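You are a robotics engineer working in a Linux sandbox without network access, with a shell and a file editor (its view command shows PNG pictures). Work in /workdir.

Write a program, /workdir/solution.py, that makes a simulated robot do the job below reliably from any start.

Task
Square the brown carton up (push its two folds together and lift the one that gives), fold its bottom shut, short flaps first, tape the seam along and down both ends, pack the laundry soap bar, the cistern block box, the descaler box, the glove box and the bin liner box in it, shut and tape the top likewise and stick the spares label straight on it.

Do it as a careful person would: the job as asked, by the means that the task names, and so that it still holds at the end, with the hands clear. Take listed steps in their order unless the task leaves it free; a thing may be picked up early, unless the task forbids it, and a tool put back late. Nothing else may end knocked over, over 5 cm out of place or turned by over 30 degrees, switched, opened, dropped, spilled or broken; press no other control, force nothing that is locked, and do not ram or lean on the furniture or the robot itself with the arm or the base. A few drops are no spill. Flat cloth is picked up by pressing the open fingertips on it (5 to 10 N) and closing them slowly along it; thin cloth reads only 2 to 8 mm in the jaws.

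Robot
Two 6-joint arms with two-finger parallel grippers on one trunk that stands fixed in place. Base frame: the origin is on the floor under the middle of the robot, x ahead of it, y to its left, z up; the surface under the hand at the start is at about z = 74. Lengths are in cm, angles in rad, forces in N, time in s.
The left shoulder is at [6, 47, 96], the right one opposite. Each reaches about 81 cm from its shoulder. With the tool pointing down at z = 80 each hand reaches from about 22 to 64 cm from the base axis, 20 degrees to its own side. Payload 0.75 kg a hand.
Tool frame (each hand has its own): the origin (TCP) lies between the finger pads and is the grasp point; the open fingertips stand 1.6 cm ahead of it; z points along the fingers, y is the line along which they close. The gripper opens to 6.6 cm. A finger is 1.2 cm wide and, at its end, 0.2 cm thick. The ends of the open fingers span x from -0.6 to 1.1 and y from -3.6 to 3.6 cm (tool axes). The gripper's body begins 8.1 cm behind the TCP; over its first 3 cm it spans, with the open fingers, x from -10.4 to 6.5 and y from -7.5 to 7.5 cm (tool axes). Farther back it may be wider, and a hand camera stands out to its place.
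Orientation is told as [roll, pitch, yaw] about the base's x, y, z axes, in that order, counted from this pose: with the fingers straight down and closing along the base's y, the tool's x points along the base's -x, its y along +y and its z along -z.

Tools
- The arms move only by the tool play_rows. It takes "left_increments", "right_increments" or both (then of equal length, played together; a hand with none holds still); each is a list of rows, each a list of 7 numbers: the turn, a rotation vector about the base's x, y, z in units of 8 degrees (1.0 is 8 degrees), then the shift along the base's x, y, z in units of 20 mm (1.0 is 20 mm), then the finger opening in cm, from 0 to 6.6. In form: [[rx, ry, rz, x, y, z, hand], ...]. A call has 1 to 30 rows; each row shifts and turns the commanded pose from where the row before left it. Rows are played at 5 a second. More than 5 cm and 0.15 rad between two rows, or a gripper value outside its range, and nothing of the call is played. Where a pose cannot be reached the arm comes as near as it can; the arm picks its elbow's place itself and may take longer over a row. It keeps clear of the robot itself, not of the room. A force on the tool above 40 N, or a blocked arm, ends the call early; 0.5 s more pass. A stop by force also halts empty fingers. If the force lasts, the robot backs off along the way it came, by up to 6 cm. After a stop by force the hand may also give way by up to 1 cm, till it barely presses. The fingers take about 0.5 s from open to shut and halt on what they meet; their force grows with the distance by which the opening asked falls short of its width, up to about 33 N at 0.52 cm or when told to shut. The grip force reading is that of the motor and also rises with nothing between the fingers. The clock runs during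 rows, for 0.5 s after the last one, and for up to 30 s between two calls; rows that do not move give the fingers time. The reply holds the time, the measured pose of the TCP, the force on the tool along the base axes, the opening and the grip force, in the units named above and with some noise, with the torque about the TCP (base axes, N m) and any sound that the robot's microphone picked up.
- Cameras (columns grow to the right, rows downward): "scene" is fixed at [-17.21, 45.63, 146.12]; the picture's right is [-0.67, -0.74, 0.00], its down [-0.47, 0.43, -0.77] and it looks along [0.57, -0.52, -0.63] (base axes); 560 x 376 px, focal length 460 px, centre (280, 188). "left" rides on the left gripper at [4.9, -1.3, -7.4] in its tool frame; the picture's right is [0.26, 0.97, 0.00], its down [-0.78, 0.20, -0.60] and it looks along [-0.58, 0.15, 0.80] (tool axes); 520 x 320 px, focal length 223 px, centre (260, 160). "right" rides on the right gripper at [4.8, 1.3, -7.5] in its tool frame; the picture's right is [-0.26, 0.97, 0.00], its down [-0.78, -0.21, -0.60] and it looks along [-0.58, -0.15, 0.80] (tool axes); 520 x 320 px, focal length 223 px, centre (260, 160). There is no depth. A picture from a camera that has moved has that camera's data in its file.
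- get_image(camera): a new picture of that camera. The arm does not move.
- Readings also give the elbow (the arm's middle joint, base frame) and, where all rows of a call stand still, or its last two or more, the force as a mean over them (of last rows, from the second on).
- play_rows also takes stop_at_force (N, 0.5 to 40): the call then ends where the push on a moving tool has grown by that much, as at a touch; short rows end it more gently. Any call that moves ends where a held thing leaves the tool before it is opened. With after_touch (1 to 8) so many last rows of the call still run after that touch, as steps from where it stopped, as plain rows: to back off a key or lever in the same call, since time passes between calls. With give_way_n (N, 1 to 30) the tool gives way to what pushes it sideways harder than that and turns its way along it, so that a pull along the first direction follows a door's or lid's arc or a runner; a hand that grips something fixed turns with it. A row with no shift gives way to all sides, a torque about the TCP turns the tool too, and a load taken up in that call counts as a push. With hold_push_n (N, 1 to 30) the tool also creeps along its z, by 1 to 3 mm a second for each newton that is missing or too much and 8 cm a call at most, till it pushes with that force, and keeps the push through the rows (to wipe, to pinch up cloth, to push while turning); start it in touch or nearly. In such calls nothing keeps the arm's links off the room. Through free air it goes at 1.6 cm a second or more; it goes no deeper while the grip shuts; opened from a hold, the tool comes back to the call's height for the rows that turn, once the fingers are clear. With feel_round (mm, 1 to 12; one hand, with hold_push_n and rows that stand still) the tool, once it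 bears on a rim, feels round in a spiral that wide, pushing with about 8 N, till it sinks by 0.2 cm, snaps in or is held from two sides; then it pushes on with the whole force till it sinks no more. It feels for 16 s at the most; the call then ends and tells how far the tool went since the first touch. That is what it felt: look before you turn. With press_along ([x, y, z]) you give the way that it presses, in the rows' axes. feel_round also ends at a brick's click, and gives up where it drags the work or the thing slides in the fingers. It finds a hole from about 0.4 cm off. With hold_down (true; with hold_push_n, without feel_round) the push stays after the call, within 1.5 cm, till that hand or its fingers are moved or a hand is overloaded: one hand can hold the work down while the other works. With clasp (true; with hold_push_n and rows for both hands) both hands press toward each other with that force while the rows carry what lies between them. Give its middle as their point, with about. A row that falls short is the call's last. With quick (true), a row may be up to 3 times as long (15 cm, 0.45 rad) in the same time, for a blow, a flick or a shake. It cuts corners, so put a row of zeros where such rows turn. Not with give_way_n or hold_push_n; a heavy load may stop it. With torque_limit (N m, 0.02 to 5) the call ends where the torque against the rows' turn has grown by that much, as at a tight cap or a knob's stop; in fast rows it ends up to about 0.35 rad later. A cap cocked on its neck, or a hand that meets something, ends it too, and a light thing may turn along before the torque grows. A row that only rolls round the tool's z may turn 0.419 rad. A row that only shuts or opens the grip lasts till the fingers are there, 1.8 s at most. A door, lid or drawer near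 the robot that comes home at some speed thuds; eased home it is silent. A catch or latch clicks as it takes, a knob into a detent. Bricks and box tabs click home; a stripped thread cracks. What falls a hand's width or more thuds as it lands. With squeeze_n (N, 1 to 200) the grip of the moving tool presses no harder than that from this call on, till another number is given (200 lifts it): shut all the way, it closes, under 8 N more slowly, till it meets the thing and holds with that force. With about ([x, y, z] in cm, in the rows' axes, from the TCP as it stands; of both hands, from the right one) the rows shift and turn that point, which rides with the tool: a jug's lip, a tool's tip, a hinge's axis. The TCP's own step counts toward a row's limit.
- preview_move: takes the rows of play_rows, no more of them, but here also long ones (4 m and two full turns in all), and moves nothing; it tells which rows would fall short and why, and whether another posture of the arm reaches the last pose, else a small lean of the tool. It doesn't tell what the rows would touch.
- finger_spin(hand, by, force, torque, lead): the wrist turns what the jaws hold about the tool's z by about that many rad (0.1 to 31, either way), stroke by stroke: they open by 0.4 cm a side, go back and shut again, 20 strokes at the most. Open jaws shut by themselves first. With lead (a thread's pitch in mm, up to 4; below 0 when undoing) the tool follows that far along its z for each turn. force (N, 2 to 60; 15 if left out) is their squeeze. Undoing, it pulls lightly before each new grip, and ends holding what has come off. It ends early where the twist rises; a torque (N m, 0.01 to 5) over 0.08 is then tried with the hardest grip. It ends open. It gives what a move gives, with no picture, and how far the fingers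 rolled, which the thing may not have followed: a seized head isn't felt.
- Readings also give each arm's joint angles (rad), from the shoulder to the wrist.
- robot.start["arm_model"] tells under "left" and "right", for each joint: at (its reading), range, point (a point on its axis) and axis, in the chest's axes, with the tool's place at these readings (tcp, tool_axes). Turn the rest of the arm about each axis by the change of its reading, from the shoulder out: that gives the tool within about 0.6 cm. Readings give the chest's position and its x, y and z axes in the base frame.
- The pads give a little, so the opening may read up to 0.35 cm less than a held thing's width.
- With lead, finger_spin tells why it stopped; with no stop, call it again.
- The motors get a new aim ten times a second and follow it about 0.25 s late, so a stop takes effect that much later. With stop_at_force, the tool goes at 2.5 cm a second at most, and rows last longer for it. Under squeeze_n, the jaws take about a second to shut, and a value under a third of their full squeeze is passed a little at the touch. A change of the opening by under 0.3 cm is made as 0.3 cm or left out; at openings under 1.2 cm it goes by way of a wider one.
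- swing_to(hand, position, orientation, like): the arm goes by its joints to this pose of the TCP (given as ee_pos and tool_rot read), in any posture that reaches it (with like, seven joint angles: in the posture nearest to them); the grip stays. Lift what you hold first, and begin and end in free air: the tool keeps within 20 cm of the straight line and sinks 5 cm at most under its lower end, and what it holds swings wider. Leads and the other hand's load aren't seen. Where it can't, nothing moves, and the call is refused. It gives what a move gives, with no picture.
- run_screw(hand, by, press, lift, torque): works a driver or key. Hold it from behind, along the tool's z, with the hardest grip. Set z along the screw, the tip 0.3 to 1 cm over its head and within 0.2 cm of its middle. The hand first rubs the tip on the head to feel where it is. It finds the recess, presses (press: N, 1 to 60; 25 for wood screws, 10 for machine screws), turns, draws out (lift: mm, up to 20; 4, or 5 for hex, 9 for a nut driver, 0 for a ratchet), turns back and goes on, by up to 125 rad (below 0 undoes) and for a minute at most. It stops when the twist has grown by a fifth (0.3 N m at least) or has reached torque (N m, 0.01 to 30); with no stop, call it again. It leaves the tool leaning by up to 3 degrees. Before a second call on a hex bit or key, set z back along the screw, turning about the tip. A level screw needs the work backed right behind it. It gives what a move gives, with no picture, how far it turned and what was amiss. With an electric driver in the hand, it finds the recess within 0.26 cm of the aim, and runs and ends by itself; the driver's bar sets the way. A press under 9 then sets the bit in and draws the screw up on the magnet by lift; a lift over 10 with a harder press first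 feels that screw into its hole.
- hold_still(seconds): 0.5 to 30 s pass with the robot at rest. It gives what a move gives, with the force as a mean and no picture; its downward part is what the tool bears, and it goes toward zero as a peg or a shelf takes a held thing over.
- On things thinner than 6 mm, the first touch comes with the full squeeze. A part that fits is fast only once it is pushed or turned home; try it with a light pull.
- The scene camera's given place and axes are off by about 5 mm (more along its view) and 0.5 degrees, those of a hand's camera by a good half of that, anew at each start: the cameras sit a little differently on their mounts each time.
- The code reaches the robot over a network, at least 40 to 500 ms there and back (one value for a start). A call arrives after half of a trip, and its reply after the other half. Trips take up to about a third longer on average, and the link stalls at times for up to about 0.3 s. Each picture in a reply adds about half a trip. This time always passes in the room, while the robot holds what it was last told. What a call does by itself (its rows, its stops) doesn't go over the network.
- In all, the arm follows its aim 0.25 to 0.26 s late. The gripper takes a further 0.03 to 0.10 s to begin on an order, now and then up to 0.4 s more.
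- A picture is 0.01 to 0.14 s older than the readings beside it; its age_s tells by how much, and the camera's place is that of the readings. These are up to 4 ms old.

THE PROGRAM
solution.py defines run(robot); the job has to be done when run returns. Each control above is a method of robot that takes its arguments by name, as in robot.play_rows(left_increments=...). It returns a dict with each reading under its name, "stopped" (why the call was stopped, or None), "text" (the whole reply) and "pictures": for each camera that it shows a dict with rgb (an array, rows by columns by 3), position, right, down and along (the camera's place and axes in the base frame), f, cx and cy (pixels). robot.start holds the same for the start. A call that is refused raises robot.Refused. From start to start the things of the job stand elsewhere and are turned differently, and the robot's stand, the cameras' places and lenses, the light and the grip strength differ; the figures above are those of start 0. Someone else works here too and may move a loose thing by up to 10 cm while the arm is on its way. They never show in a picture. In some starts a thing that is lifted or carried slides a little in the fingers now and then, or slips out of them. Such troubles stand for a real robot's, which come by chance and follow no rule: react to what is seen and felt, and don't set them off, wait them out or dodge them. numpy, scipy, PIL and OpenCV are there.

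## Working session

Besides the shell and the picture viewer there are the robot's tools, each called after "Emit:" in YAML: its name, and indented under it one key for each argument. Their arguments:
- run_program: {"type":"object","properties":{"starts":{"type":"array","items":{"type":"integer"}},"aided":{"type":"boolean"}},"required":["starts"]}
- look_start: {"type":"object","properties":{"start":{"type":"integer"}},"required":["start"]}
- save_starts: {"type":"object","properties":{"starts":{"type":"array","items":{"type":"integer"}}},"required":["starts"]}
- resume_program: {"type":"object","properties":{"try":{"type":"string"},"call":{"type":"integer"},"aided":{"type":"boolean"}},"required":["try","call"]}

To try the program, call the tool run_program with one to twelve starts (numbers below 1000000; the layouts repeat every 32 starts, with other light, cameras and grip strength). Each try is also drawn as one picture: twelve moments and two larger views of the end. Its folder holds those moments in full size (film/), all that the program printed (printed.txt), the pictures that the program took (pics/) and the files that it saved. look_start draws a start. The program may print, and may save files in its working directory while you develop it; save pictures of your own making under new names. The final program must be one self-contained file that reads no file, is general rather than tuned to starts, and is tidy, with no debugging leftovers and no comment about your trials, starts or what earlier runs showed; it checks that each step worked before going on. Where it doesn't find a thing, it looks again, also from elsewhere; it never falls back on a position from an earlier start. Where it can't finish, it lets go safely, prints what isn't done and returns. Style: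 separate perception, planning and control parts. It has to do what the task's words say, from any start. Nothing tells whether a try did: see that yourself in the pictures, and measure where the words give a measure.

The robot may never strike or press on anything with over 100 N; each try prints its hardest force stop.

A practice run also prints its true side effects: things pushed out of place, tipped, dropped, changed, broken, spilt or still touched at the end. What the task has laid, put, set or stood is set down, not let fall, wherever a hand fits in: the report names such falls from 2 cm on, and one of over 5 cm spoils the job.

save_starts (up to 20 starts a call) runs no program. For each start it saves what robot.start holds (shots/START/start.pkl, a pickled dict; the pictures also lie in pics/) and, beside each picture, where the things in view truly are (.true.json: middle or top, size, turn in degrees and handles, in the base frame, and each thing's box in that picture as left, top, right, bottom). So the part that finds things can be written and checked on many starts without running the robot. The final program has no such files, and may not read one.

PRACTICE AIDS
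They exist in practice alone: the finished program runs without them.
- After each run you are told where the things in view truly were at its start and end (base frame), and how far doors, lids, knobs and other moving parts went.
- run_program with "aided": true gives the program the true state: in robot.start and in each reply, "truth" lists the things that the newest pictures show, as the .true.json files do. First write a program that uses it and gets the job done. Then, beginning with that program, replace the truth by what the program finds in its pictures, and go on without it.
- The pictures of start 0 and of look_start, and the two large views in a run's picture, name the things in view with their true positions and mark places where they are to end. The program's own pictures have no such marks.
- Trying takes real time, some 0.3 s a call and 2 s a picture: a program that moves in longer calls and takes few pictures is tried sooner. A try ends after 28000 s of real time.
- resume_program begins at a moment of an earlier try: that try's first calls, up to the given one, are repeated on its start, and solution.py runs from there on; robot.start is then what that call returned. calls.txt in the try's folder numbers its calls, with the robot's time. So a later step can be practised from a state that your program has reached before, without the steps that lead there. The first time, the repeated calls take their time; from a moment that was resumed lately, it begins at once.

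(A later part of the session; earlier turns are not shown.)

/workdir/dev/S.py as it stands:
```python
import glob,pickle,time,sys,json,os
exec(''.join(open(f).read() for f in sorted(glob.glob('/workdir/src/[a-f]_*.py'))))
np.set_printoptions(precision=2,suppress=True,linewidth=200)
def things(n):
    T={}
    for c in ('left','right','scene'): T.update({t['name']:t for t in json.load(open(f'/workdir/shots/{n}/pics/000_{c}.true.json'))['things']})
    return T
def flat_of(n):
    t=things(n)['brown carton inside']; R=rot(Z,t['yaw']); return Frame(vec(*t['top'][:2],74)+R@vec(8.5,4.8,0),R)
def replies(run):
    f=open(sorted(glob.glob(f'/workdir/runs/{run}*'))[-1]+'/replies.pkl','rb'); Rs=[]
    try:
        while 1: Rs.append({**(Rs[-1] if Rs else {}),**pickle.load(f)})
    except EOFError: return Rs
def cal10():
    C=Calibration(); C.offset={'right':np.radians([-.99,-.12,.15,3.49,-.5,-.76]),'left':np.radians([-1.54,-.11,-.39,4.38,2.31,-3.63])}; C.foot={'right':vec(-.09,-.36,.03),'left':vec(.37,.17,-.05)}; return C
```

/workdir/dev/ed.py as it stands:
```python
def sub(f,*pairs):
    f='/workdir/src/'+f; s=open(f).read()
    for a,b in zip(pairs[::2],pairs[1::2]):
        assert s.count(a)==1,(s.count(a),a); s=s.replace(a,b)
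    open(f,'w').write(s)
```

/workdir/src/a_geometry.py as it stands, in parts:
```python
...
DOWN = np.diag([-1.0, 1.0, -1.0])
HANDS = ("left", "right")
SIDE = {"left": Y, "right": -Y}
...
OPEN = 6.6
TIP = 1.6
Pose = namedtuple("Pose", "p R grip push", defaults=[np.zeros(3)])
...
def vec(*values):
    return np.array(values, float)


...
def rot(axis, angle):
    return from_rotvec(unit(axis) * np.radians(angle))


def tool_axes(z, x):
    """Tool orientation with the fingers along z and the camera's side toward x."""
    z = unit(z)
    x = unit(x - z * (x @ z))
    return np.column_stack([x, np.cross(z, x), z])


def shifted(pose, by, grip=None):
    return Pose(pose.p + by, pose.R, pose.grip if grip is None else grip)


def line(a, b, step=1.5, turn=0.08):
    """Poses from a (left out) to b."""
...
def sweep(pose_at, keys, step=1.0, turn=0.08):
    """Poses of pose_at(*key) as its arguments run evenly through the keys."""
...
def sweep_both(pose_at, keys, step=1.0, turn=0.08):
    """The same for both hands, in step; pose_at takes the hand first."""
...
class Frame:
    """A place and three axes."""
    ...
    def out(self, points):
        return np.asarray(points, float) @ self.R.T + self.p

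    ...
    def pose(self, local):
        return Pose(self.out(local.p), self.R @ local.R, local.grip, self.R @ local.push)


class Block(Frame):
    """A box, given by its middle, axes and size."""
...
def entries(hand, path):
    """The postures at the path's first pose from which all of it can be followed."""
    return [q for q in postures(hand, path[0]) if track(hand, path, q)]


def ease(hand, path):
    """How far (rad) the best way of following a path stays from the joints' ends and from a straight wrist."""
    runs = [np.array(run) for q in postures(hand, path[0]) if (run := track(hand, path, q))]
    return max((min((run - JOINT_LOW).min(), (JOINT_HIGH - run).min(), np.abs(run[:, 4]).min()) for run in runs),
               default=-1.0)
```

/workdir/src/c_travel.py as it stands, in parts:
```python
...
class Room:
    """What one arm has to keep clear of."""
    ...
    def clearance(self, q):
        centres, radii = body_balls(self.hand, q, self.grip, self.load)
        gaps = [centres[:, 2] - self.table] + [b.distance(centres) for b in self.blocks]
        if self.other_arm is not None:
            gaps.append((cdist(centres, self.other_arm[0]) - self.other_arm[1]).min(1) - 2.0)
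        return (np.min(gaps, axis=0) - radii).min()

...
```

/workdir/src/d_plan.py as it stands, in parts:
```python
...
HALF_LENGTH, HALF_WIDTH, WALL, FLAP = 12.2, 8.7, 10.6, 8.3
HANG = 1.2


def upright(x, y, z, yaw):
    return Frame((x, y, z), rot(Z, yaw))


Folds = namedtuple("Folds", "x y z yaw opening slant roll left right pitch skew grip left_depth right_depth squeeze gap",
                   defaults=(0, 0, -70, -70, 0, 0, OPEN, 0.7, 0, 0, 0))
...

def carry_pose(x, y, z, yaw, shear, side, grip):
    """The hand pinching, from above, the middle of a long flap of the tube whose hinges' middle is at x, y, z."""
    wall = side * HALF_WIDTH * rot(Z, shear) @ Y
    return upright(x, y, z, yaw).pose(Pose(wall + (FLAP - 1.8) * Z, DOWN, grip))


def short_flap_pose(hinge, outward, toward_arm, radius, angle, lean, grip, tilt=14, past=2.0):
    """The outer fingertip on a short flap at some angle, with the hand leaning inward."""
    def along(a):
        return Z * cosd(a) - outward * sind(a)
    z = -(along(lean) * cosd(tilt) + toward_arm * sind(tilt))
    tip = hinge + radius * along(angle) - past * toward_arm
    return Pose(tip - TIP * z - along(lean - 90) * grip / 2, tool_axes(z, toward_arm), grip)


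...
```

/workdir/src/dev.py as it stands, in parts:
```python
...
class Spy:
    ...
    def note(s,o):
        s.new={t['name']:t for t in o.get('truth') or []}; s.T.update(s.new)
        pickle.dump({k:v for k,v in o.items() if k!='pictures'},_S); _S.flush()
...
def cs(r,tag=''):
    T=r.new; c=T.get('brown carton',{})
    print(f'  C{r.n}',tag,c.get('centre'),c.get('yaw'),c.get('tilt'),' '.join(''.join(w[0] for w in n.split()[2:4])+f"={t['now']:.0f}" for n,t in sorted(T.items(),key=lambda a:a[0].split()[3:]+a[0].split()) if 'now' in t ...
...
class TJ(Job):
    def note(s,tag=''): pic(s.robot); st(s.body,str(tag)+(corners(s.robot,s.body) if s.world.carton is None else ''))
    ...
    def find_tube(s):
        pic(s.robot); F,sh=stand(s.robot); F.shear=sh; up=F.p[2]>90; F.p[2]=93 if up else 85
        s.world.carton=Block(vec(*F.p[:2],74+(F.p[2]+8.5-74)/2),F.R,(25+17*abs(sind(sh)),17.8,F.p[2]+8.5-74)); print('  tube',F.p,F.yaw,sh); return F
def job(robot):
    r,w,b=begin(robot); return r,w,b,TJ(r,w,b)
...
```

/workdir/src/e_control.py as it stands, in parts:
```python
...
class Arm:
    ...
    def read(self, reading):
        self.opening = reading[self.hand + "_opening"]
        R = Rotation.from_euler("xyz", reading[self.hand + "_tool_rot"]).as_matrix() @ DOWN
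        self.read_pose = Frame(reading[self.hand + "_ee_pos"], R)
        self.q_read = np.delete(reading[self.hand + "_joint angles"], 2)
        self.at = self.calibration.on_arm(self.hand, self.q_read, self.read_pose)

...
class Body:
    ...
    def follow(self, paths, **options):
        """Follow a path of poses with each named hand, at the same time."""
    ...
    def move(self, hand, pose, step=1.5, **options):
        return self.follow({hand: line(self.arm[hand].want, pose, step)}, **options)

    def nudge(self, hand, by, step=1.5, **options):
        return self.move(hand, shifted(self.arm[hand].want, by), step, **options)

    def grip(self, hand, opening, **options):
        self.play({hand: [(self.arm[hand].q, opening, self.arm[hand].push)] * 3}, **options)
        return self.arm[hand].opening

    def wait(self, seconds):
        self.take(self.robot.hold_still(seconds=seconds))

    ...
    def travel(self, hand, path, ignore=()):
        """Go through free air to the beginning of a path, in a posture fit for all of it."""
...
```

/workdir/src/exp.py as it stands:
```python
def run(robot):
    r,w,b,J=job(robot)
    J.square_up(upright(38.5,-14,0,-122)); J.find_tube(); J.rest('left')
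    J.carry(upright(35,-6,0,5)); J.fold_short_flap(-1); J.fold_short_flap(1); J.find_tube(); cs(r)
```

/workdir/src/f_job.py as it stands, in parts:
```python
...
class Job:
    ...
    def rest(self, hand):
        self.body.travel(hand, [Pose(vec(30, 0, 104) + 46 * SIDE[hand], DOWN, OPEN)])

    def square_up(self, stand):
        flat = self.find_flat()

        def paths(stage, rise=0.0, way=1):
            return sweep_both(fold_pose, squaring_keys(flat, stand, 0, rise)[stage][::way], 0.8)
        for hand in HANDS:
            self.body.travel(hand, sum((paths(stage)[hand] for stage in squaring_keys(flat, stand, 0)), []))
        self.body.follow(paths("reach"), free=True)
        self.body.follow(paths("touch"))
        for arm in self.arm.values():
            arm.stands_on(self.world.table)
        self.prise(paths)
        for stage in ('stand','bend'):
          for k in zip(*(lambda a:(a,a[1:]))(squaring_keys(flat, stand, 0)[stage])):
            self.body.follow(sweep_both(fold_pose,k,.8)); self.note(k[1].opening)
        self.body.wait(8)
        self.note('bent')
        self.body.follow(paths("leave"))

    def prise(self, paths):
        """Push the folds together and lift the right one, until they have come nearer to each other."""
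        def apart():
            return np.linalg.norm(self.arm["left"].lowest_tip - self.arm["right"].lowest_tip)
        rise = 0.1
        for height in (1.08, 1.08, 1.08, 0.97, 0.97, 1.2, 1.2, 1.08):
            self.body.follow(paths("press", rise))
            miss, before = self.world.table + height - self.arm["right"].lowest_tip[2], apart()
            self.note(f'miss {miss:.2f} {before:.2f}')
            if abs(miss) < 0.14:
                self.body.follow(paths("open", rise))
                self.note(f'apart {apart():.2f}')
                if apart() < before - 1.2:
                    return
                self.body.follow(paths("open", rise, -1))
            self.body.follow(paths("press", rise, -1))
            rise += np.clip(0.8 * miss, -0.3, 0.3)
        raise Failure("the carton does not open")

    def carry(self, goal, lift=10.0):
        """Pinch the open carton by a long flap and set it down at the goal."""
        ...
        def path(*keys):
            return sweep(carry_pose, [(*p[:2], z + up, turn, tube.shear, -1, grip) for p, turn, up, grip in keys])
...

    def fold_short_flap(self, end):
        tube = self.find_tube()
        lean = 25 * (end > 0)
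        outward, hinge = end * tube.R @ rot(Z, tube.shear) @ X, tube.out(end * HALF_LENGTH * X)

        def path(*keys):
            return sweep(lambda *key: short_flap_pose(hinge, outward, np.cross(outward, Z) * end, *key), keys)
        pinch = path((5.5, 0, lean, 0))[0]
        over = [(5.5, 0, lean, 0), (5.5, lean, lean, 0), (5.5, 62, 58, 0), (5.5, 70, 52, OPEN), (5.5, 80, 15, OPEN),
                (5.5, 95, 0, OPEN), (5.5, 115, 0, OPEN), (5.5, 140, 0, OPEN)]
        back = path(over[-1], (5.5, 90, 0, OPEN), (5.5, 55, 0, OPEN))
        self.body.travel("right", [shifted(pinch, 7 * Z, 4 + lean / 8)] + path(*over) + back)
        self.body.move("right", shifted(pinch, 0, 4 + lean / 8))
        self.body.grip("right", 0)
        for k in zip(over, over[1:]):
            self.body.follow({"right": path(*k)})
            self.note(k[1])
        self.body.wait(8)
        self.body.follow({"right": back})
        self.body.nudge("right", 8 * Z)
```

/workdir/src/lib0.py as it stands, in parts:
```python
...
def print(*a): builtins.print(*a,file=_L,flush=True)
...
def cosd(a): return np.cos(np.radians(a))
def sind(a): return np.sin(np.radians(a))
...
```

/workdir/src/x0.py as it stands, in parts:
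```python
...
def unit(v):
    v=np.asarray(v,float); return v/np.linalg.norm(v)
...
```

Emit:
run_program:
  starts: [10]
  aided: true

```text
start 10: the program ran to its end; ended at 65 s after 38 calls; force stops 6, the hardest at 54 N; side effects: sp carton back bottom is still touched; sp carton right bottom is still touched; picture: runs/053_start10/film.png
truly, at the start (base frame, cm): brown carton middle [38.3, -12.6, 74.2], turned -81.0 degrees; laundry soap bar middle [36.8, 33.6, 75.7], turned 66.0 degrees; brown carton inside top [33.6, -13.3, 82.8], turned -81.0 degrees; cistern block box middle [28.8, 13.2, 75.5], turned -10.0 degrees; descaler box middle [25.2, 26.7, 75.8], turned -92.0 degrees; glove box middle [28.2, -46.0, 75.9], turned 1.0 degrees; bin liner box middle [47.2, -48.7, 76.0], turned 1.0 degrees; spares label middle [44.1, 13.5, 81.5], turned -108.0 degrees; brown carton back bottom flap middle [31.3, -30.8, 75.2], turned to 0.0 degrees (shut 90.0, open 0.0); brown carton back wall middle [40.9, -29.3, 75.2], turned to 178.0 degrees (shut 90.0, open 0.0); brown carton front bottom flap middle [28.7, -14.0, 74.2], turned to 0.0 degrees (shut 90.0, open 0.0); brown carton left bottom flap middle [28.6, -10.5, 74.9], turned to 0.0 degrees (shut 90.0, open 0.0); brown carton left wall middle [37.7, -9.1, 74.9], turned to 2.0 degrees (shut 90.0, open 0.0); brown carton back top flap middle [50.4, -27.9, 75.2], turned to 0.0 degrees (shut 90.0, open 0.0); brown carton front top flap middle [47.8, -11.1, 74.2], turned to 0.0 degrees (shut 90.0, open 0.0); brown carton left top flap middle [46.9, -7.7, 74.9], turned to 0.0 degrees (shut 90.0, open 0.0)
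truly, at the end (base frame, cm): brown carton middle [39.4, 2.3, 93.9], turned -127.0 degrees; laundry soap bar middle [36.8, 33.6, 75.7], turned 66.0 degrees; brown carton inside top [45.0, -4.1, 98.9], turned -127.0 degrees; cistern block box middle [28.8, 13.2, 75.5], turned -10.0 degrees; descaler box middle [25.2, 26.7, 75.8], turned -92.0 degrees; glove box middle [28.2, -46.0, 75.9], turned 1.0 degrees; bin liner box middle [47.2, -48.7, 76.0], turned 1.0 degrees; spares label middle [44.1, 13.5, 81.5], turned -108.0 degrees; brown carton right bottom flap middle [32.4, -17.0, 97.4], turned to -8.8 degrees (shut 90.0, open 0.0); brown carton back bottom flap middle [43.4, -16.2, 100.8], turned to -7.5 degrees (shut 90.0, open 0.0); brown carton right wall middle [35.3, -14.9, 88.9], turned to 55.8 degrees (shut 90.0, open 0.0); brown carton back wall middle [45.2, -13.8, 91.7], turned to 124.2 degrees (shut 90.0, open 0.0); brown carton right top flap middle [37.4, -12.9, 80.2], turned to -1.1 degrees (shut 90.0, open 0.0); brown carton back top flap middle [47.9, -12.1, 82.6], turned to -6.4 degrees (shut 90.0, open 0.0); brown carton front bottom flap middle [36.3, 0.9, 102.8], turned to -14.3 degrees (shut 90.0, open 0.0); brown carton left bottom flap middle [47.0, 1.3, 105.4], turned to 1.5 degrees (shut 90.0, open 0.0)
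truly, parts that move: brown carton back bottom flap turns from 90 (shut) to 0 (open) degrees: 0 at the start, -15.4 to 0 on the way, -7.5 at the end; brown carton back wall turns from 90 (shut) to 0 (open) degrees: 178 at the start, 48.8 to 178 on the way, 124.2 at the end; brown carton front bottom flap turns from 90 (shut) to 0 (open) degrees: 0 at the start, -36.1 to 0 on the way, -14.3 at the end; brown carton left bottom flap turns from 90 (shut) to 0 (open) degrees: 0 at the start, -5.9 to 1.5 on the way, 1.5 at the end; brown carton left wall turns from 90 (shut) to 0 (open) degrees: 2 at the start, 2 to 131.2 on the way, 55.8 at the end; brown carton back top flap turns from 90 (shut) to 0 (open) degrees: 0 at the start, -6.6 to 0 on the way, -6.4 at the end; brown carton front top flap turns from 90 (shut) to 0 (open) degrees: 0 at the start, 0 to 1.1 on the way, 1.1 at the end; brown carton left top flap turns from 90 (shut) to 0 (open) degrees: 0 at the start, 0 to 0.9 on the way, 0.9 at the end
```

```bash
cd /workdir; dev/l 200 | sed 's/np.float64//g'
```

```text
/workdir/runs/053_start10 38 65.2 s get_image
  C7 miss 0.09 40.87 A[-1.   3.3 -0.4] C[-1.1 -3.3 -0. ] l[ 0.4 -0.   0.3] r[-0.5  0.2 -0.1] [38.2, -12.6, 74.2] -82.0 0 bw=178
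  C9 apart 38.39 A[-1.2  3.4 -0.4] C[-1.2 -3.4 -0.1] l[ 0.1 -0.2  0.1] r[-0.   0.2 -0.1] [38.4, -12.7, 74.2] -81.0 0 bw=139 lw=41
  C11 52 A[-1.1  1.8 -0.4] C[-1.1 -1.6 -0.1] l[-0.5 -0.2 -0.6] r[-0.2  0.4 -0.1] [38.0, -13.8, 75.5] -80.0 6 bw=129 lw=51
  C13 70 A[-1.1  1.3 -0.3] C[-1.1 -1.  -0. ] l[-0.6 -0.2 -0.5] r[-0.2  0.8  0.1] [37.7, -14.0, 80.2] -81.0 25 bw=107 lw=73
  C15 90 A[-1.1  1.2 -0.4] C[-1.2 -1.1 -0.1] l[-0.6 -0.3 -0.3] r[-0.2  0.7 -0.1] [37.9, -15.2, 87.3] -81.0 36 bw=87 lw=93
  C17 90 A[-1.2  1.2 -0.5] C[-1.2 -1.3 -0.1] l[-0.9 -0.6 -0.5] r[-0.3  0.7 -0.1] [38.4, -9.4, 89.0] -92.0 36 bw=85 lw=95
  C19 90 A[-2.8  1.3 -0.8] C[-6.3 -1.2 -0.4] l[-0.8 -0.6  0.2] r[-0.3  0.9 -0.1] [30.5, -9.1, 93.1] -124.0 94 bw=89 lw=91
  C21 90 A[-6.6  0.2  2.1] C[-6.  -0.5  1.2] l[-0.9 -0.5 -0.3] r[-0.3  0.9 -0.1] [31.4, -9.5, 89.3] -119.0 83 bw=92 lw=88
  ! 22 ['stopped in row 13 (right hand): the force on the tool passed its limit at 42 N (the readings are from after the stop); the commanded pose is now the measured one']
  C23 90 A[-5.4  1.3  1. ] C[-5.3 -1.2  1.2] l[ 0. -0.  0.] r[0. 0. 0.] [31.0, -9.7, 87.9] -120.0 90 rb=-3 bw=91 lw=89
  ! 24 ['stopped in row 5 (right hand): the force on the tool passed its limit at 44 N (the readings are from after the stop); the commanded pose is now the measured one']
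  C25 45 A[-5.4  1.4  0.9] C[-5.3 -1.2  1.1] l[ 0. -0. -0.] r[0. 0. 0.] [31.1, -9.8, 87.9] -120.0 90 rb=-3 bw=90 lw=90
  ! 26 ['stopped in row 6 (right hand): the force on the tool passed its limit at 48 N (the readings are from after the stop); the commanded pose is now the measured one']
  C27 45 A[-5.4  1.5  0.9] C[-5.3 -1.4  1.1] l[ 0. -0. -0.] r[0. 0. 0.] [32.1, -7.4, 87.9] -113.0 90 rb=-6 bw=112 lw=68
  ! 28 ['stopped in row 5 (right hand): the force on the tool passed its limit at 52 N (the readings are from after the stop); the commanded pose is now the measured one']
  C29 90 A[-5.5  2.2  0.9] C[-5.3 -2.1  1. ] l[-0. -0.  0.] r[0. 0. 0.] [32.4, -8.0, 87.9] -115.0 90 rb=-5 bw=109 lw=71
  ! 30 ['stopped in row 6 (right hand): the force on the tool passed its limit at 54 N (the readings are from after the stop); the commanded pose is now the measured one']
  C31 132 A[-5.5  2.5  0.8] C[-5.4 -2.2  1. ] l[ 0. -0.  0.] r[0. 0. 0.] [31.4, -10.3, 87.9] -123.0 90 bw=91 lw=89
  C33 bent A[-5.5  2.5  0.8] C[-5.4 -2.2  1. ] l[ 0.  0. -0.] r[-0. -0. -0.] [31.4, -10.3, 87.9] -123.0 90 bw=91 lw=89
  ! 34 ['stopped in row 9 (right hand): the force on the tool passed its limit at 40 N (the readings are from after the stop); the commanded pose is now the measured one']
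  tube [ 37.07 -14.83  93.  ] 44.0 41.2
  tube [42.2  -5.94 93.  ] 53.0 -34.2
EXC Failure('the right arm finds no way to where it has to go') [('run', 984), ('carry', 883), ('travel', 812)]
```

```bash
cd /workdir; python3 - <<'E'
f='/workdir/src/d_plan.py'; s=open(f).read()
s=s.replace('HANG = 1.2\n','')
a=s.index('Folds = '); b=s.index('def short_flap_pose')
s=s[:a]+'''Folds = namedtuple("Folds", "x y z yaw opening slant left right skew grip left_depth right_depth squeeze gap",
                   defaults=(0, -70, -70, 0, OPEN, 0.7, 0, 0, 0))


def fold_pose(hand, *key):
    """A hand with its lower fingertip at one of the two folds of the carton, seen as a four-sided tube.

    x, y is the tube's middle, z the height of its lowest edge and yaw the way from the left
    fold to the right one. Its walls stand at `opening` to each other, the lower long one at
    `slant`. `left` and `right` tell how steeply the hands point, the depths how far past the
    folds their fingertips reach.
    """
    k, inward = Folds(*key), SIDE[hand][1]

    def way(angle, sign=1):
        return vec(sign * cosd(angle), 0, sind(angle))
    long, short = 12.1 * way(k.slant), 8.6 * way(k.slant + k.opening)
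    slope, depth, skew = (k.left, k.left_depth, k.skew) if hand == "left" else (k.right, k.right_depth, 0)
    z, across = way(slope, inward), inward * unit(long + short)
    tips = -inward * (long + short) - k.gap * across + depth * z + k.grip / 2 * way(slope + 90, inward)
    R = tool_axes(z, -Y) @ rot(Y, -skew)
    tube = upright(k.x, k.y, k.z + 0.4 + short[2] - long[2], k.yaw)
    return tube.pose(Pose(tips - TIP * R[:, 2], R, k.grip, k.squeeze * across))


def squaring_keys(flat, bed, skew, rise=0.0):
    """By stages, from above the flat carton to the squared tube, lying on a long wall at `bed`.

    The right fold gives only if it is pushed at the height of its crease; `rise` trims that height.
    """
    def lying(opening, **more):
        middle = flat.out(8.6 * (cosd(opening) - 1) * X)
        return Folds(*middle, flat.yaw, opening, skew=skew, right_depth=-rise)._replace(**more)
    apart, pressed = lying(2, gap=1.2), lying(2, squeeze=11)
    ajar = lying(40, left=-45, right=-72, squeeze=4, left_depth=0.5)
    lifted = lying(70, z=flat.p[2] + 1, slant=-25, left=-15, right=-35, grip=2, squeeze=3.5, left_depth=0.1)
    square = Folds(*bed.p + Z, bed.yaw, 95, -36, 0, -30, grip=1.5, left_depth=0.1, squeeze=3)
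    bent = square._replace(opening=132, slant=-45, left=5, squeeze=2)
    tipped = square._replace(z=bed.p[2], opening=98, slant=-12, left=-30, right=-50, grip=0)
    down = tipped._replace(opening=82, slant=0, left=-48, right=-60, squeeze=0)
    return {
        "reach": [apart._replace(z=apart.z + 9), apart._replace(z=apart.z + 1.5)],
        "touch": [apart._replace(z=apart.z + 1.5), apart._replace(right_depth=1.5)],
        "press": [apart, lying(2), pressed],
        "open": [pressed, lying(12, left=-67, right=-72, squeeze=11), lying(25, left=-57, right=-75, squeeze=7), ajar],
        "bend": [ajar, lying(52, slant=-8, left=-33, right=-55, grip=3, squeeze=3.5, left_depth=0.1), lifted, square, bent],
        "lay": [bent, square._replace(opening=108, z=bed.p[2], grip=0), tipped, down],
        "leave": [down, down._replace(gap=3, z=down.z + 2.5), down._replace(gap=5, z=down.z + 14)]}


def carry_pose(x, y, z, yaw, roll, shear, lean, grip):
    """The right hand pinching a long flap of the tube whose middle is at x, y, z; at roll 90 it lies, that flap on top."""
    R = rot(Y, -lean) @ DOWN
    tips = -HALF_WIDTH * rot(Z, shear) @ Y + (WALL / 2 + FLAP - 3.4) * Z
    return Frame((x, y, z), rot(Z, yaw) @ rot(X, -roll)).pose(Pose(tips - TIP * R[:, 2], R, grip))


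def standing_up(bed, goal, lean):
    """From the tube lying on its bed to the tube on end at the goal."""
    yaw, over = bed.yaw + 180, bed.p + 23 * Z
    keys = [(*bed.p + 8.5 * Z, yaw, 90), (*bed.p + 14 * Z, yaw, 85), (*over, yaw - 10, 45), (*over, yaw - 45, 5),
            (*goal.p + 23 * Z, goal.yaw, 0), (*goal.p + (WALL / 2 + FLAP + 0.2) * Z, goal.yaw, 0)]
    return sweep(carry_pose, [(*key, 0, lean, 0) for key in keys])


'''+s[b:]
open(f,'w').write(s)
f='/workdir/src/f_job.py'; s=open(f).read()
s=s.replace('stand','bed').replace('beds_on','stands_on')
a=s.index("        for stage in ('bed','bend')"); b=s.index('    def prise')
s=s[:a]+'''        for stage in ('bend','lay','leave'):
          for k in zip(*(lambda a:(a,a[1:]))(squaring_keys(flat, bed, 0)[stage])):
            self.body.follow(sweep_both(fold_pose,k,.8)); self.note(k[1].opening)
          if stage=='bend': self.body.wait(8)

'''+s[b:]
a=s.index("    def carry"); b=s.index('    def fold_short_flap')
s=s[:a]+'''    def carry(self, path):
        """Pinch the carton by a long flap, take it along the path and let it go."""
        ready = shifted(path[0], -8 * path[0].R[:, 2], OPEN)
        self.body.travel("right", [ready] + line(ready, path[0]) + path)
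        self.body.move("right", path[0]._replace(grip=OPEN), free=True)
        self.body.grip("right", 0)
        self.note(self.arm['right'].opening)
        for k in range(0,len(path),15): self.body.follow({"right": path[k:k+15]}); self.note(k)
        self.body.grip("right", 3)
        self.body.nudge("right", 8 * Z)

'''+s[b:]
open(f,'w').write(s)
E
dev/b <<'E'
def run(robot):
    r,w,b,J=job(robot); bed=upright(41,-24,74,-90)
    J.square_up(bed); w.carton=Block(bed.p+9*Z,bed.R,(28,27.5,18)); J.rest('left')
    J.carry(standing_up(bed,upright(35,-6,74,5),25)); J.fold_short_flap(-1); J.fold_short_flap(1); J.find_tube(); cs(r)
E
cat > /tmp/t1.py <<'E'
exec(open('/workdir/dev/S.py').read())
def tot(flat,stand):
    st=squaring_keys(flat,stand,0); keys=sum(st.values(),[]); P=sweep_both(fold_pose,keys,3,0.2)
    return [round(float(ease(h,P[h])),2) for h in HANDS]
flat=flat_of(10)
for y in (0,-6,-14,-20,-26):
  for yaw in (-100,-90,-80):
    bed=upright(41,y,74,yaw); o=[]
    for lean in (0,15,30,45):
        p=standing_up(bed,upright(35,-6,74,5),lean); rd=shifted(p[0],-8*p[0].R[:,2]); E=entries('right',[rd]+line(rd,p[0])+p); R=Room('right',74,[],None,6.6,None)
        o.append((round(float(ease('right',[rd]+line(rd,p[0])+p)),2),[round(float(R.clearance(q)),1) for q in E]))
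    print(y,yaw,tot(flat,bed),o)
E
python3 /tmp/t1.py
```

```text
0 -100 [0.3, 0.64] [(-1.0, []), (-1.0, []), (0.49, [0.7]), (0.57, [0.7])]
0 -90 [0.3, 0.67] [(-1.0, []), (-1.0, []), (0.58, [0.7]), (0.31, [0.7])]
0 -80 [0.3, 0.56] [(-1.0, []), (-1.0, []), (0.43, [0.7]), (-1.0, [])]
-6 -100 [0.3, 0.67] [(-1.0, []), (0.44, [0.7]), (0.59, [0.7]), (0.5, [0.7])]
-6 -90 [0.3, 0.67] [(-1.0, []), (0.47, [0.7]), (0.57, [0.7]), (0.23, [0.7])]
-6 -80 [0.3, 0.53] [(-1.0, []), (0.45, [0.7]), (0.35, [0.7]), (0.03, [0.7])]
-14 -100 [0.22, 0.67] [(0.18, [0.7]), (0.52, [0.7]), (0.52, [0.7]), (0.28, [0.7])]
-14 -90 [0.3, 0.58] [(0.18, [0.7]), (0.55, [0.7]), (0.29, [0.7]), (0.06, [-0.4])]
-14 -80 [0.3, 0.46] [(-1.0, []), (0.31, [0.7]), (0.11, [-0.3]), (-1.0, [])]
-20 -100 [0.07, 0.6] [(0.31, [0.7]), (0.52, [0.7]), (0.32, [0.7]), (0.09, [-0.7])]
-20 -90 [0.2, 0.5] [(0.3, [0.7]), (0.34, [0.7]), (0.1, [-0.3]), (-1.0, [])]
-20 -80 [0.28, 0.39] [(0.29, [0.7]), (0.12, [0.2]), (-1.0, []), (-1.0, [])]
-26 -100 [-1.0, 0.51] [(0.34, [0.7]), (0.37, [0.7]), (0.12, [0.1]), (-1.0, [])]
-26 -90 [0.02, 0.41] [(0.34, [0.7]), (0.15, [0.7]), (-1.0, []), (-1.0, [])]
-26 -80 [0.13, 0.31] [(0.18, [0.7]), (-1.0, []), (-1.0, []), (-1.0, [])]
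```

```bash
cd /workdir; PYTHONPATH=dev python3 - <<'E'
from ed import sub
sub('f_job.py','-8 * path[0].R[:, 2], OPEN)','Z - 6 * path[0].R[:, 2], OPEN)')
sub('d_plan.py','bed.p + 8.5 * Z','bed.p + 9 * Z')
sub('exp.py','-24,74','-21,74',',25))',',8))')
E
dev/b k
```

```text
(no output)
```

Emit:
run_program:
  starts: [10]
  aided: true

```text
start 10: the program ran to its end; ended at 162 s after 90 calls; force stops 0; side effects: none; picture: runs/054_start10/film.png
truly, at the start (base frame, cm): brown carton middle [38.3, -12.6, 74.2], turned -81.0 degrees; laundry soap bar middle [36.8, 33.6, 75.7], turned 66.0 degrees; brown carton inside top [33.6, -13.3, 82.8], turned -81.0 degrees; cistern block box middle [28.8, 13.2, 75.5], turned -10.0 degrees; descaler box middle [25.2, 26.7, 75.8], turned -92.0 degrees; glove box middle [28.2, -46.0, 75.9], turned 1.0 degrees; bin liner box middle [47.2, -48.7, 76.0], turned 1.0 degrees; spares label middle [44.1, 13.5, 81.5], turned -108.0 degrees; brown carton back bottom flap middle [31.3, -30.8, 75.2], turned to 0.0 degrees (shut 90.0, open 0.0); brown carton back wall middle [40.9, -29.3, 75.2], turned to 178.0 degrees (shut 90.0, open 0.0); brown carton front bottom flap middle [28.7, -14.0, 74.2], turned to 0.0 degrees (shut 90.0, open 0.0); brown carton left bottom flap middle [28.6, -10.5, 74.9], turned to 0.0 degrees (shut 90.0, open 0.0); brown carton left wall middle [37.7, -9.1, 74.9], turned to 2.0 degrees (shut 90.0, open 0.0); brown carton back top flap middle [50.4, -27.9, 75.2], turned to 0.0 degrees (shut 90.0, open 0.0); brown carton front top flap middle [47.8, -11.1, 74.2], turned to 0.0 degrees (shut 90.0, open 0.0); brown carton left top flap middle [46.9, -7.7, 74.9], turned to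 0.0 degrees (shut 90.0, open 0.0)
truly, at the end (base frame, cm): brown carton middle [35.2, 1.5, 87.9], turned 179.0 degrees; laundry soap bar middle [36.8, 33.6, 75.7], turned 66.0 degrees; brown carton inside top [35.1, -7.1, 92.6], turned 179.0 degrees; cistern block box middle [28.8, 13.2, 75.5], turned -10.0 degrees; descaler box middle [25.2, 26.7, 75.8], turned -92.0 degrees; glove box middle [28.2, -46.0, 75.9], turned 1.0 degrees; bin liner box middle [47.2, -48.7, 76.0], turned 1.0 degrees; spares label middle [44.0, 13.8, 81.5], turned -110.0 degrees; brown carton front bottom flap middle [35.2, 1.5, 97.5], turned to 0.3 degrees (shut 90.0, open 0.0); brown carton left bottom flap middle [42.7, -7.1, 93.5], turned to 80.5 degrees (shut 90.0, open 0.0); brown carton back bottom flap middle [34.4, -15.9, 97.5], turned to -1.4 degrees (shut 90.0, open 0.0); brown carton right bottom flap middle [26.9, -7.2, 93.6], turned to 80.2 degrees (shut 90.0, open 0.0); brown carton left wall middle [47.0, -7.3, 87.9], turned to 87.7 degrees (shut 90.0, open 0.0); brown carton back wall middle [34.4, -15.8, 87.9], turned to 92.3 degrees (shut 90.0, open 0.0); brown carton front top flap middle [35.2, 1.4, 78.3], turned to 1.2 degrees (shut 90.0, open 0.0); brown carton left top flap middle [47.0, -7.3, 78.7], turned to -0.1 degrees (shut 90.0, open 0.0)
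truly, parts that move: brown carton back bottom flap turns from 90 (shut) to 0 (open) degrees: 0 at the start, -3.1 to 1.3 on the way, -1.4 at the end; brown carton back wall turns from 90 (shut) to 0 (open) degrees: 178 at the start, 46 to 178 on the way, 92.3 at the end; brown carton front bottom flap turns from 90 (shut) to 0 (open) degrees: 0 at the start, 0 to 0.4 on the way, 0.3 at the end; brown carton left bottom flap turns from 90 (shut) to 0 (open) degrees: 0 at the start, 0 to 133.3 on the way, 80.5 at the end; brown carton left wall turns from 90 (shut) to 0 (open) degrees: 2 at the start, 2 to 134 on the way, 87.7 at the end; brown carton back top flap turns from 90 (shut) to 0 (open) degrees: 0 at the start, 0 to 1.3 on the way, 0.5 at the end; brown carton front top flap turns from 90 (shut) to 0 (open) degrees: 0 at the start, -0.4 to 2.4 on the way, 1.2 at the end; brown carton left top flap turns from 90 (shut) to 0 (open) degrees: 0 at the start, -0.1 to 0 on the way, -0.1 at the end
```

```bash
cd /workdir; dev/l 200 | sed 's/np.float64//g'
```

```text
/workdir/runs/054_start10 90 162.0 s get_image
  C7 miss 0.14 40.85 A[ 0.4  3.3 -0.4] C[-0.1 -3.3 -0.1] l[ 0.5 -0.2  0.3] r[-0.4 -0.  -0.2] [38.3, -12.8, 74.2] -82.0 0 bw=178
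  C9 apart 38.37 A[ 0.2  3.3 -0.3] C[-0.1 -3.3 -0.1] l[ 0.2 -0.2  0.1] r[-0.   0.2 -0.1] [38.4, -12.8, 74.2] -81.0 0 bw=139 lw=41
  C11 52 A[ 0.2  1.7 -0.3] C[ 0.  -1.6 -0.1] l[-0.5 -0.3 -0.5] r[-0.2  0.5  0. ] [37.6, -11.7, 75.6] -80.0 7 bw=128 lw=52
  C13 70 A[ 0.2  1.2 -0.4] C[-0.  -1.2 -0.1] l[-0.5 -0.4 -0.1] r[-0.4  0.8 -0. ] [37.2, -9.5, 80.0] -80.0 26 bw=106 lw=74
  C15 95 A[ 0.2  0.8 -0.3] C[-0.1 -0.8 -0.1] l[-1.1 -0.6  0.3] r[-0.3  0.8 -0.1] [40.0, -16.7, 82.3] -89.0 38 bw=80 lw=100
  C17 132 A[ 0.2  0.8 -0.3] C[ 0.1 -0.8 -0. ] l[-0.3 -0.3  0.3] r[-0.2  0.2 -0.2] [40.4, -20.4, 84.0] -90.0 47 bw=46 lw=134
  C20 108 A[ 0.1  0.2 -0. ] C[ 0.5 -0.5  0. ] l[-1.  -0.7  0.2] r[-0.3  0.7  0.5] [40.0, -19.1, 81.3] -89.0 37 bw=67 lw=113
  C22 98 A[ 0.6 -0.1 -0.2] C[ 0.  -1.1 -0.4] l[-0.6 -0.7  0.5] r[-0.   0.8  0.4] [40.3, -20.9, 77.1] -88.0 14 bw=79 lw=101
  C24 82 A[ 0.8 -0.3  0.4] C[ 0.2 -1.  -0.3] l[ 0.1 -0.1  0.1] r[ 0.1 -0.   0.1] [40.6, -20.5, 74.2] -89.0 0 bw=100 lw=80
  C26 82 A[-0. -2.  2.] C[ 0.3 -1.   4.4] l[-0.6 -0.2 -0.8] r[0.2 0.1 0. ] [40.6, -20.5, 74.2] -89.0 0 bw=100 lw=80
  C28 82 A[ 0.5  3.3 11.2] C[ 0.4 -5.8 16. ] l[-0.   0.2 -0.8] r[ 0.2  0.1 -0.1] [40.6, -20.5, 74.2] -89.0 0 bw=100 lw=80
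  C35 0.27 l[ 0.   0.1 -0.1] r[ 0.1  0.2 -0.1] [40.3, -20.4, 74.4] -89.0 1 bw=100 lw=80
  C37 0 l[ 0.   0.1 -0.1] r[ 0.   0.1 -0.1] [37.2, -20.3, 83.4] -93.0 21 bw=100 lw=80
  C39 15 l[ 0.   0.1 -0.1] r[ 0.   0.1 -0.1] [34.3, -17.9, 92.9] -111.0 58 bw=100 lw=80
  C41 30 l[ 0.   0.1 -0.1] r[-0.2 -0.  -0.4] [34.7, -7.8, 95.8] -151.0 84 bw=100 lw=80
  C43 45 l[ 0.   0.1 -0.1] r[-0.   0.1 -0.3] [34.6, 2.0, 91.5] -175.0 86 bw=100 lw=80
  C45 60 l[ 0.   0.1 -0.1] r[-0.1  0.1  0. ] [34.4, 2.4, 88.1] -175.0 89 bw=100 lw=80
  tube [33.95 -6.38 93.  ] 6.0 -9.6
  C53 (5.5, 0, 0, 0) l[ 0.   0.1 -0.1] r[-0.1  0.  -0. ] [34.5, 2.3, 87.9] -174.0 90 bw=100
  C55 (5.5, 62, 58, 0) l[ 0.   0.1 -0.1] r[ 0.2 -0.1  0.4] [34.9, 1.2, 87.9] -179.0 90 bb=-3 rb=56 bw=95 lw=85
  C57 (5.5, 70, 52, 6.6) l[ 0.   0.1 -0.1] r[-0.3  0.3  0.7] [35.0, 1.3, 87.9] -179.0 90 rb=58 bw=94 lw=86
  C59 (5.5, 80, 15, 6.6) l[ 0.   0.1 -0.1] r[-0.1  0.3  0.7] [35.0, 1.2, 87.9] -179.0 90 rb=71 bw=93 lw=87
  C61 (5.5, 95, 0, 6.6) l[ 0.   0.1 -0.1] r[0.1 0.2 0.6] [35.0, 1.1, 87.9] -180.0 90 rb=90 bw=92 lw=88
  C63 (5.5, 115, 0, 6.6) l[ 0.   0.1 -0.1] r[0.3 0.1 0.6] [35.0, 1.0, 87.9] -180.0 90 rb=113 bw=92 lw=88
  C65 (5.5, 140, 0, 6.6) l[ 0.   0.1 -0.1] r[ 0.4 -0.   0.4] [34.0, 1.0, 87.9] -180.0 90 bw=93 lw=87
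  tube [33.45 -7.59 93.  ] 0.0 -2.3
  C74 (5.5, 25, 25, 0) l[ 0.   0.1 -0.1] r[ 0.3 -0.1 -0.1] [34.0, 0.9, 87.9] -179.0 90 lb=24 bw=92 lw=88
  C76 (5.5, 62, 58, 0) l[ 0.   0.1 -0.1] r[0.2 0.1 0.5] [33.9, 1.2, 87.9] 180.0 90 lb=54 rb=80 bw=92 lw=88
  C78 (5.5, 70, 52, 6.6) l[ 0.   0.1 -0.1] r[ 1.4 -0.1  2. ] [33.8, 1.1, 87.9] 179.0 90 lb=46 rb=87 bw=92 lw=88
  C80 (5.5, 80, 15, 6.6) l[ 0.   0.1 -0.1] r[0.5 0.2 0.7] [33.1, 1.4, 87.9] -179.0 90 lb=68 rb=80 bw=92 lw=88
  C82 (5.5, 95, 0, 6.6) l[ 0.   0.1 -0.1] r[0.2 0.2 0.4] [33.1, 1.4, 87.9] -179.0 90 lb=92 rb=80 bw=92 lw=88
  C84 (5.5, 115, 0, 6.6) l[ 0.   0.1 -0.1] r[0.2 0.2 0.3] [33.1, 1.4, 87.9] -179.0 90 lb=118 rb=80 bw=92 lw=88
  C86 (5.5, 140, 0, 6.6) l[ 0.   0.1 -0.1] r[-0.2  0.4  0.2] [34.9, 1.5, 87.9] 180.0 90 lb=133 rb=80 bw=92 lw=88
  tube [34.7  -7.19 93.  ] -1.0 -2.3
  C90  [35.2, 1.5, 87.9] 179.0 90 lb=80 bw=92 lw=88
```

```bash
cd /workdir; for f in $(grep -l "wedge_pose(" runs/0[34]*/solution.py); do sed -n '/^def run/,/^_run/p' $f | grep -q "long_flap_pose" && echo $f; done; sed -n '/^def run/,/^_run/p' runs/042_start10/solution.py | head -60; sed -n '/^def run/,/^_run/p' runs/044_start10/solution.py | head -30
```

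```text
runs/033_start10/solution.py
runs/034_start10/solution.py
runs/035_start10/solution.py
def run(robot):
    r,w,b=begin(robot); R,L='right','left'; a=b.arm[R]
    F,sh=stand(r); w.carton=Block(F.p-9.3*Z,F.R,(25,17.8,19.6)); print(F.p,F.yaw,sh,F.into(b.arm[L].at.p))
    b.travel(R,[Pose(vec(36,-55,94),DOWN,6.6)]); pic(r,R); g=gun_lying(r)
    for d in range(0,30,2):
        G=Frame(g.p,g.R@rot(Z,d)); up=gun_raising(G,GUN_IN_TOOL); p=shifted(up[0],0,5); path=[shifted(p,8*Z)]+up
        if any(q[5]>0 for q in entries(R,path)): break
    print(d); b.travel(R,path); pic(r,R); b.move(R,p); print(b.grip(R,0),a.give); pic(r,R); gun_true(r,b); b.follow({R:up}); gun_true(r,b); b.nudge(R,8*Z); pic(r,R); H=gun_true(r,b); a.load=H.out(GUN_BODY)
    Q=[a.q]+gun_swing(H); print(np.array(Q)); run=[q for u,v in zip(Q,Q[1:]) for q in joint_steps(R,u,v)]
    print(np.array([forward(R,q)[1][2,2] for q in run])[::3],min(b.room(R,0,['red tape gun']).clearance(q) for q in run))
    b.drive(R,run,0); pic(r,R); H=gun_true(r,b)
    P=lambda *k: F.pose(roller_pose(H,*k))
    path=sweep(P,[(17,5,10),(16,-5,5),(13.6,1.7,10),(0,1.7,20),(-13.6,1.7,35),(-13.6,-5,48)])
    b.travel(R,path,ignore=['red tape gun']); b.move(R,P(15.5,-5,5),free=True); pic(r,'scene',L,R); gun_true(r,b); st(b)

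_run=run
def run(robot):
    import traceback
    try: _run(robot)
    except Exception as e: print('EXC',repr(e),[(f.name,f.lineno) for f in traceback.extract_tb(e.__traceback__)[1:]])
def run(robot):
    r,w,b=begin(robot); R,L='right','left'; a=b.arm[R]; pic(r,R)
    F,sh=stand(r); H=gun_true(r,b); a.contact=H.out(ROLLER)
    P=lambda *k: F.pose(roller_pose(H,*k)); last=[(15.5,-4,10,0,0)]
    def go(*K,**o):
        b.follow({R:sweep(P,[last[0],*K],.6,.05)},**o); last[0]=K[-1]; print(K[-1],F.into(a.at.out(a.contact)).round(1),roller_true(r,b,F),b.reply['right_contact_force'],a.opening)
    go((15,-4,10,0,0),free=True); go((13.6,-4,10,0,0)); go((13.6,-4,10,-2.5,0)); go((13.6,-2,10,-2.5,0)); go((13.6,0,10,-2.5,2)); go((13.6,2,10,0,3)); go((12,2.6,5,-1,2)); go((11,1.6,0,-2,-4)); pic(r)
    go((7,1.6,-8,-2,-5)); go((1,1.6,-8,-2,-5)); cs(r); pic(r)
    b.nudge(L,3*Z); cs(r); b.move(L,F.pose(press_pose(L,-4,3,3,35,0))); b.move(L,F.pose(press_pose(L,-4,3,.4,35,0,10))); st(b); pic(r)
    go((-6,1.6,-5,-2,-5)); go((-12,1.6,5,-2,-4)); pic(r); go((-13.6,1,25,-2,-2)); go((-13.8,-1,48,0,-2)); go((-13.6,-3,48,3,-3)); go((-13.6,-7.5,48,3,-3)); pic(r,'scene',L); cs(r)
    for l in(40,35,30,25,20): go((-13.6,-7.5,l,3,-2))
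    pic(r); go((-18,-7,30,0,0)); pic(r); cs(r)

_run=run
def run(robot):
    import traceback
    try: _run(robot)
    except Exception as e: print('EXC',repr(e),[(f.name,f.lineno) for f in traceback.extract_tb(e.__traceback__)[1:]])
```

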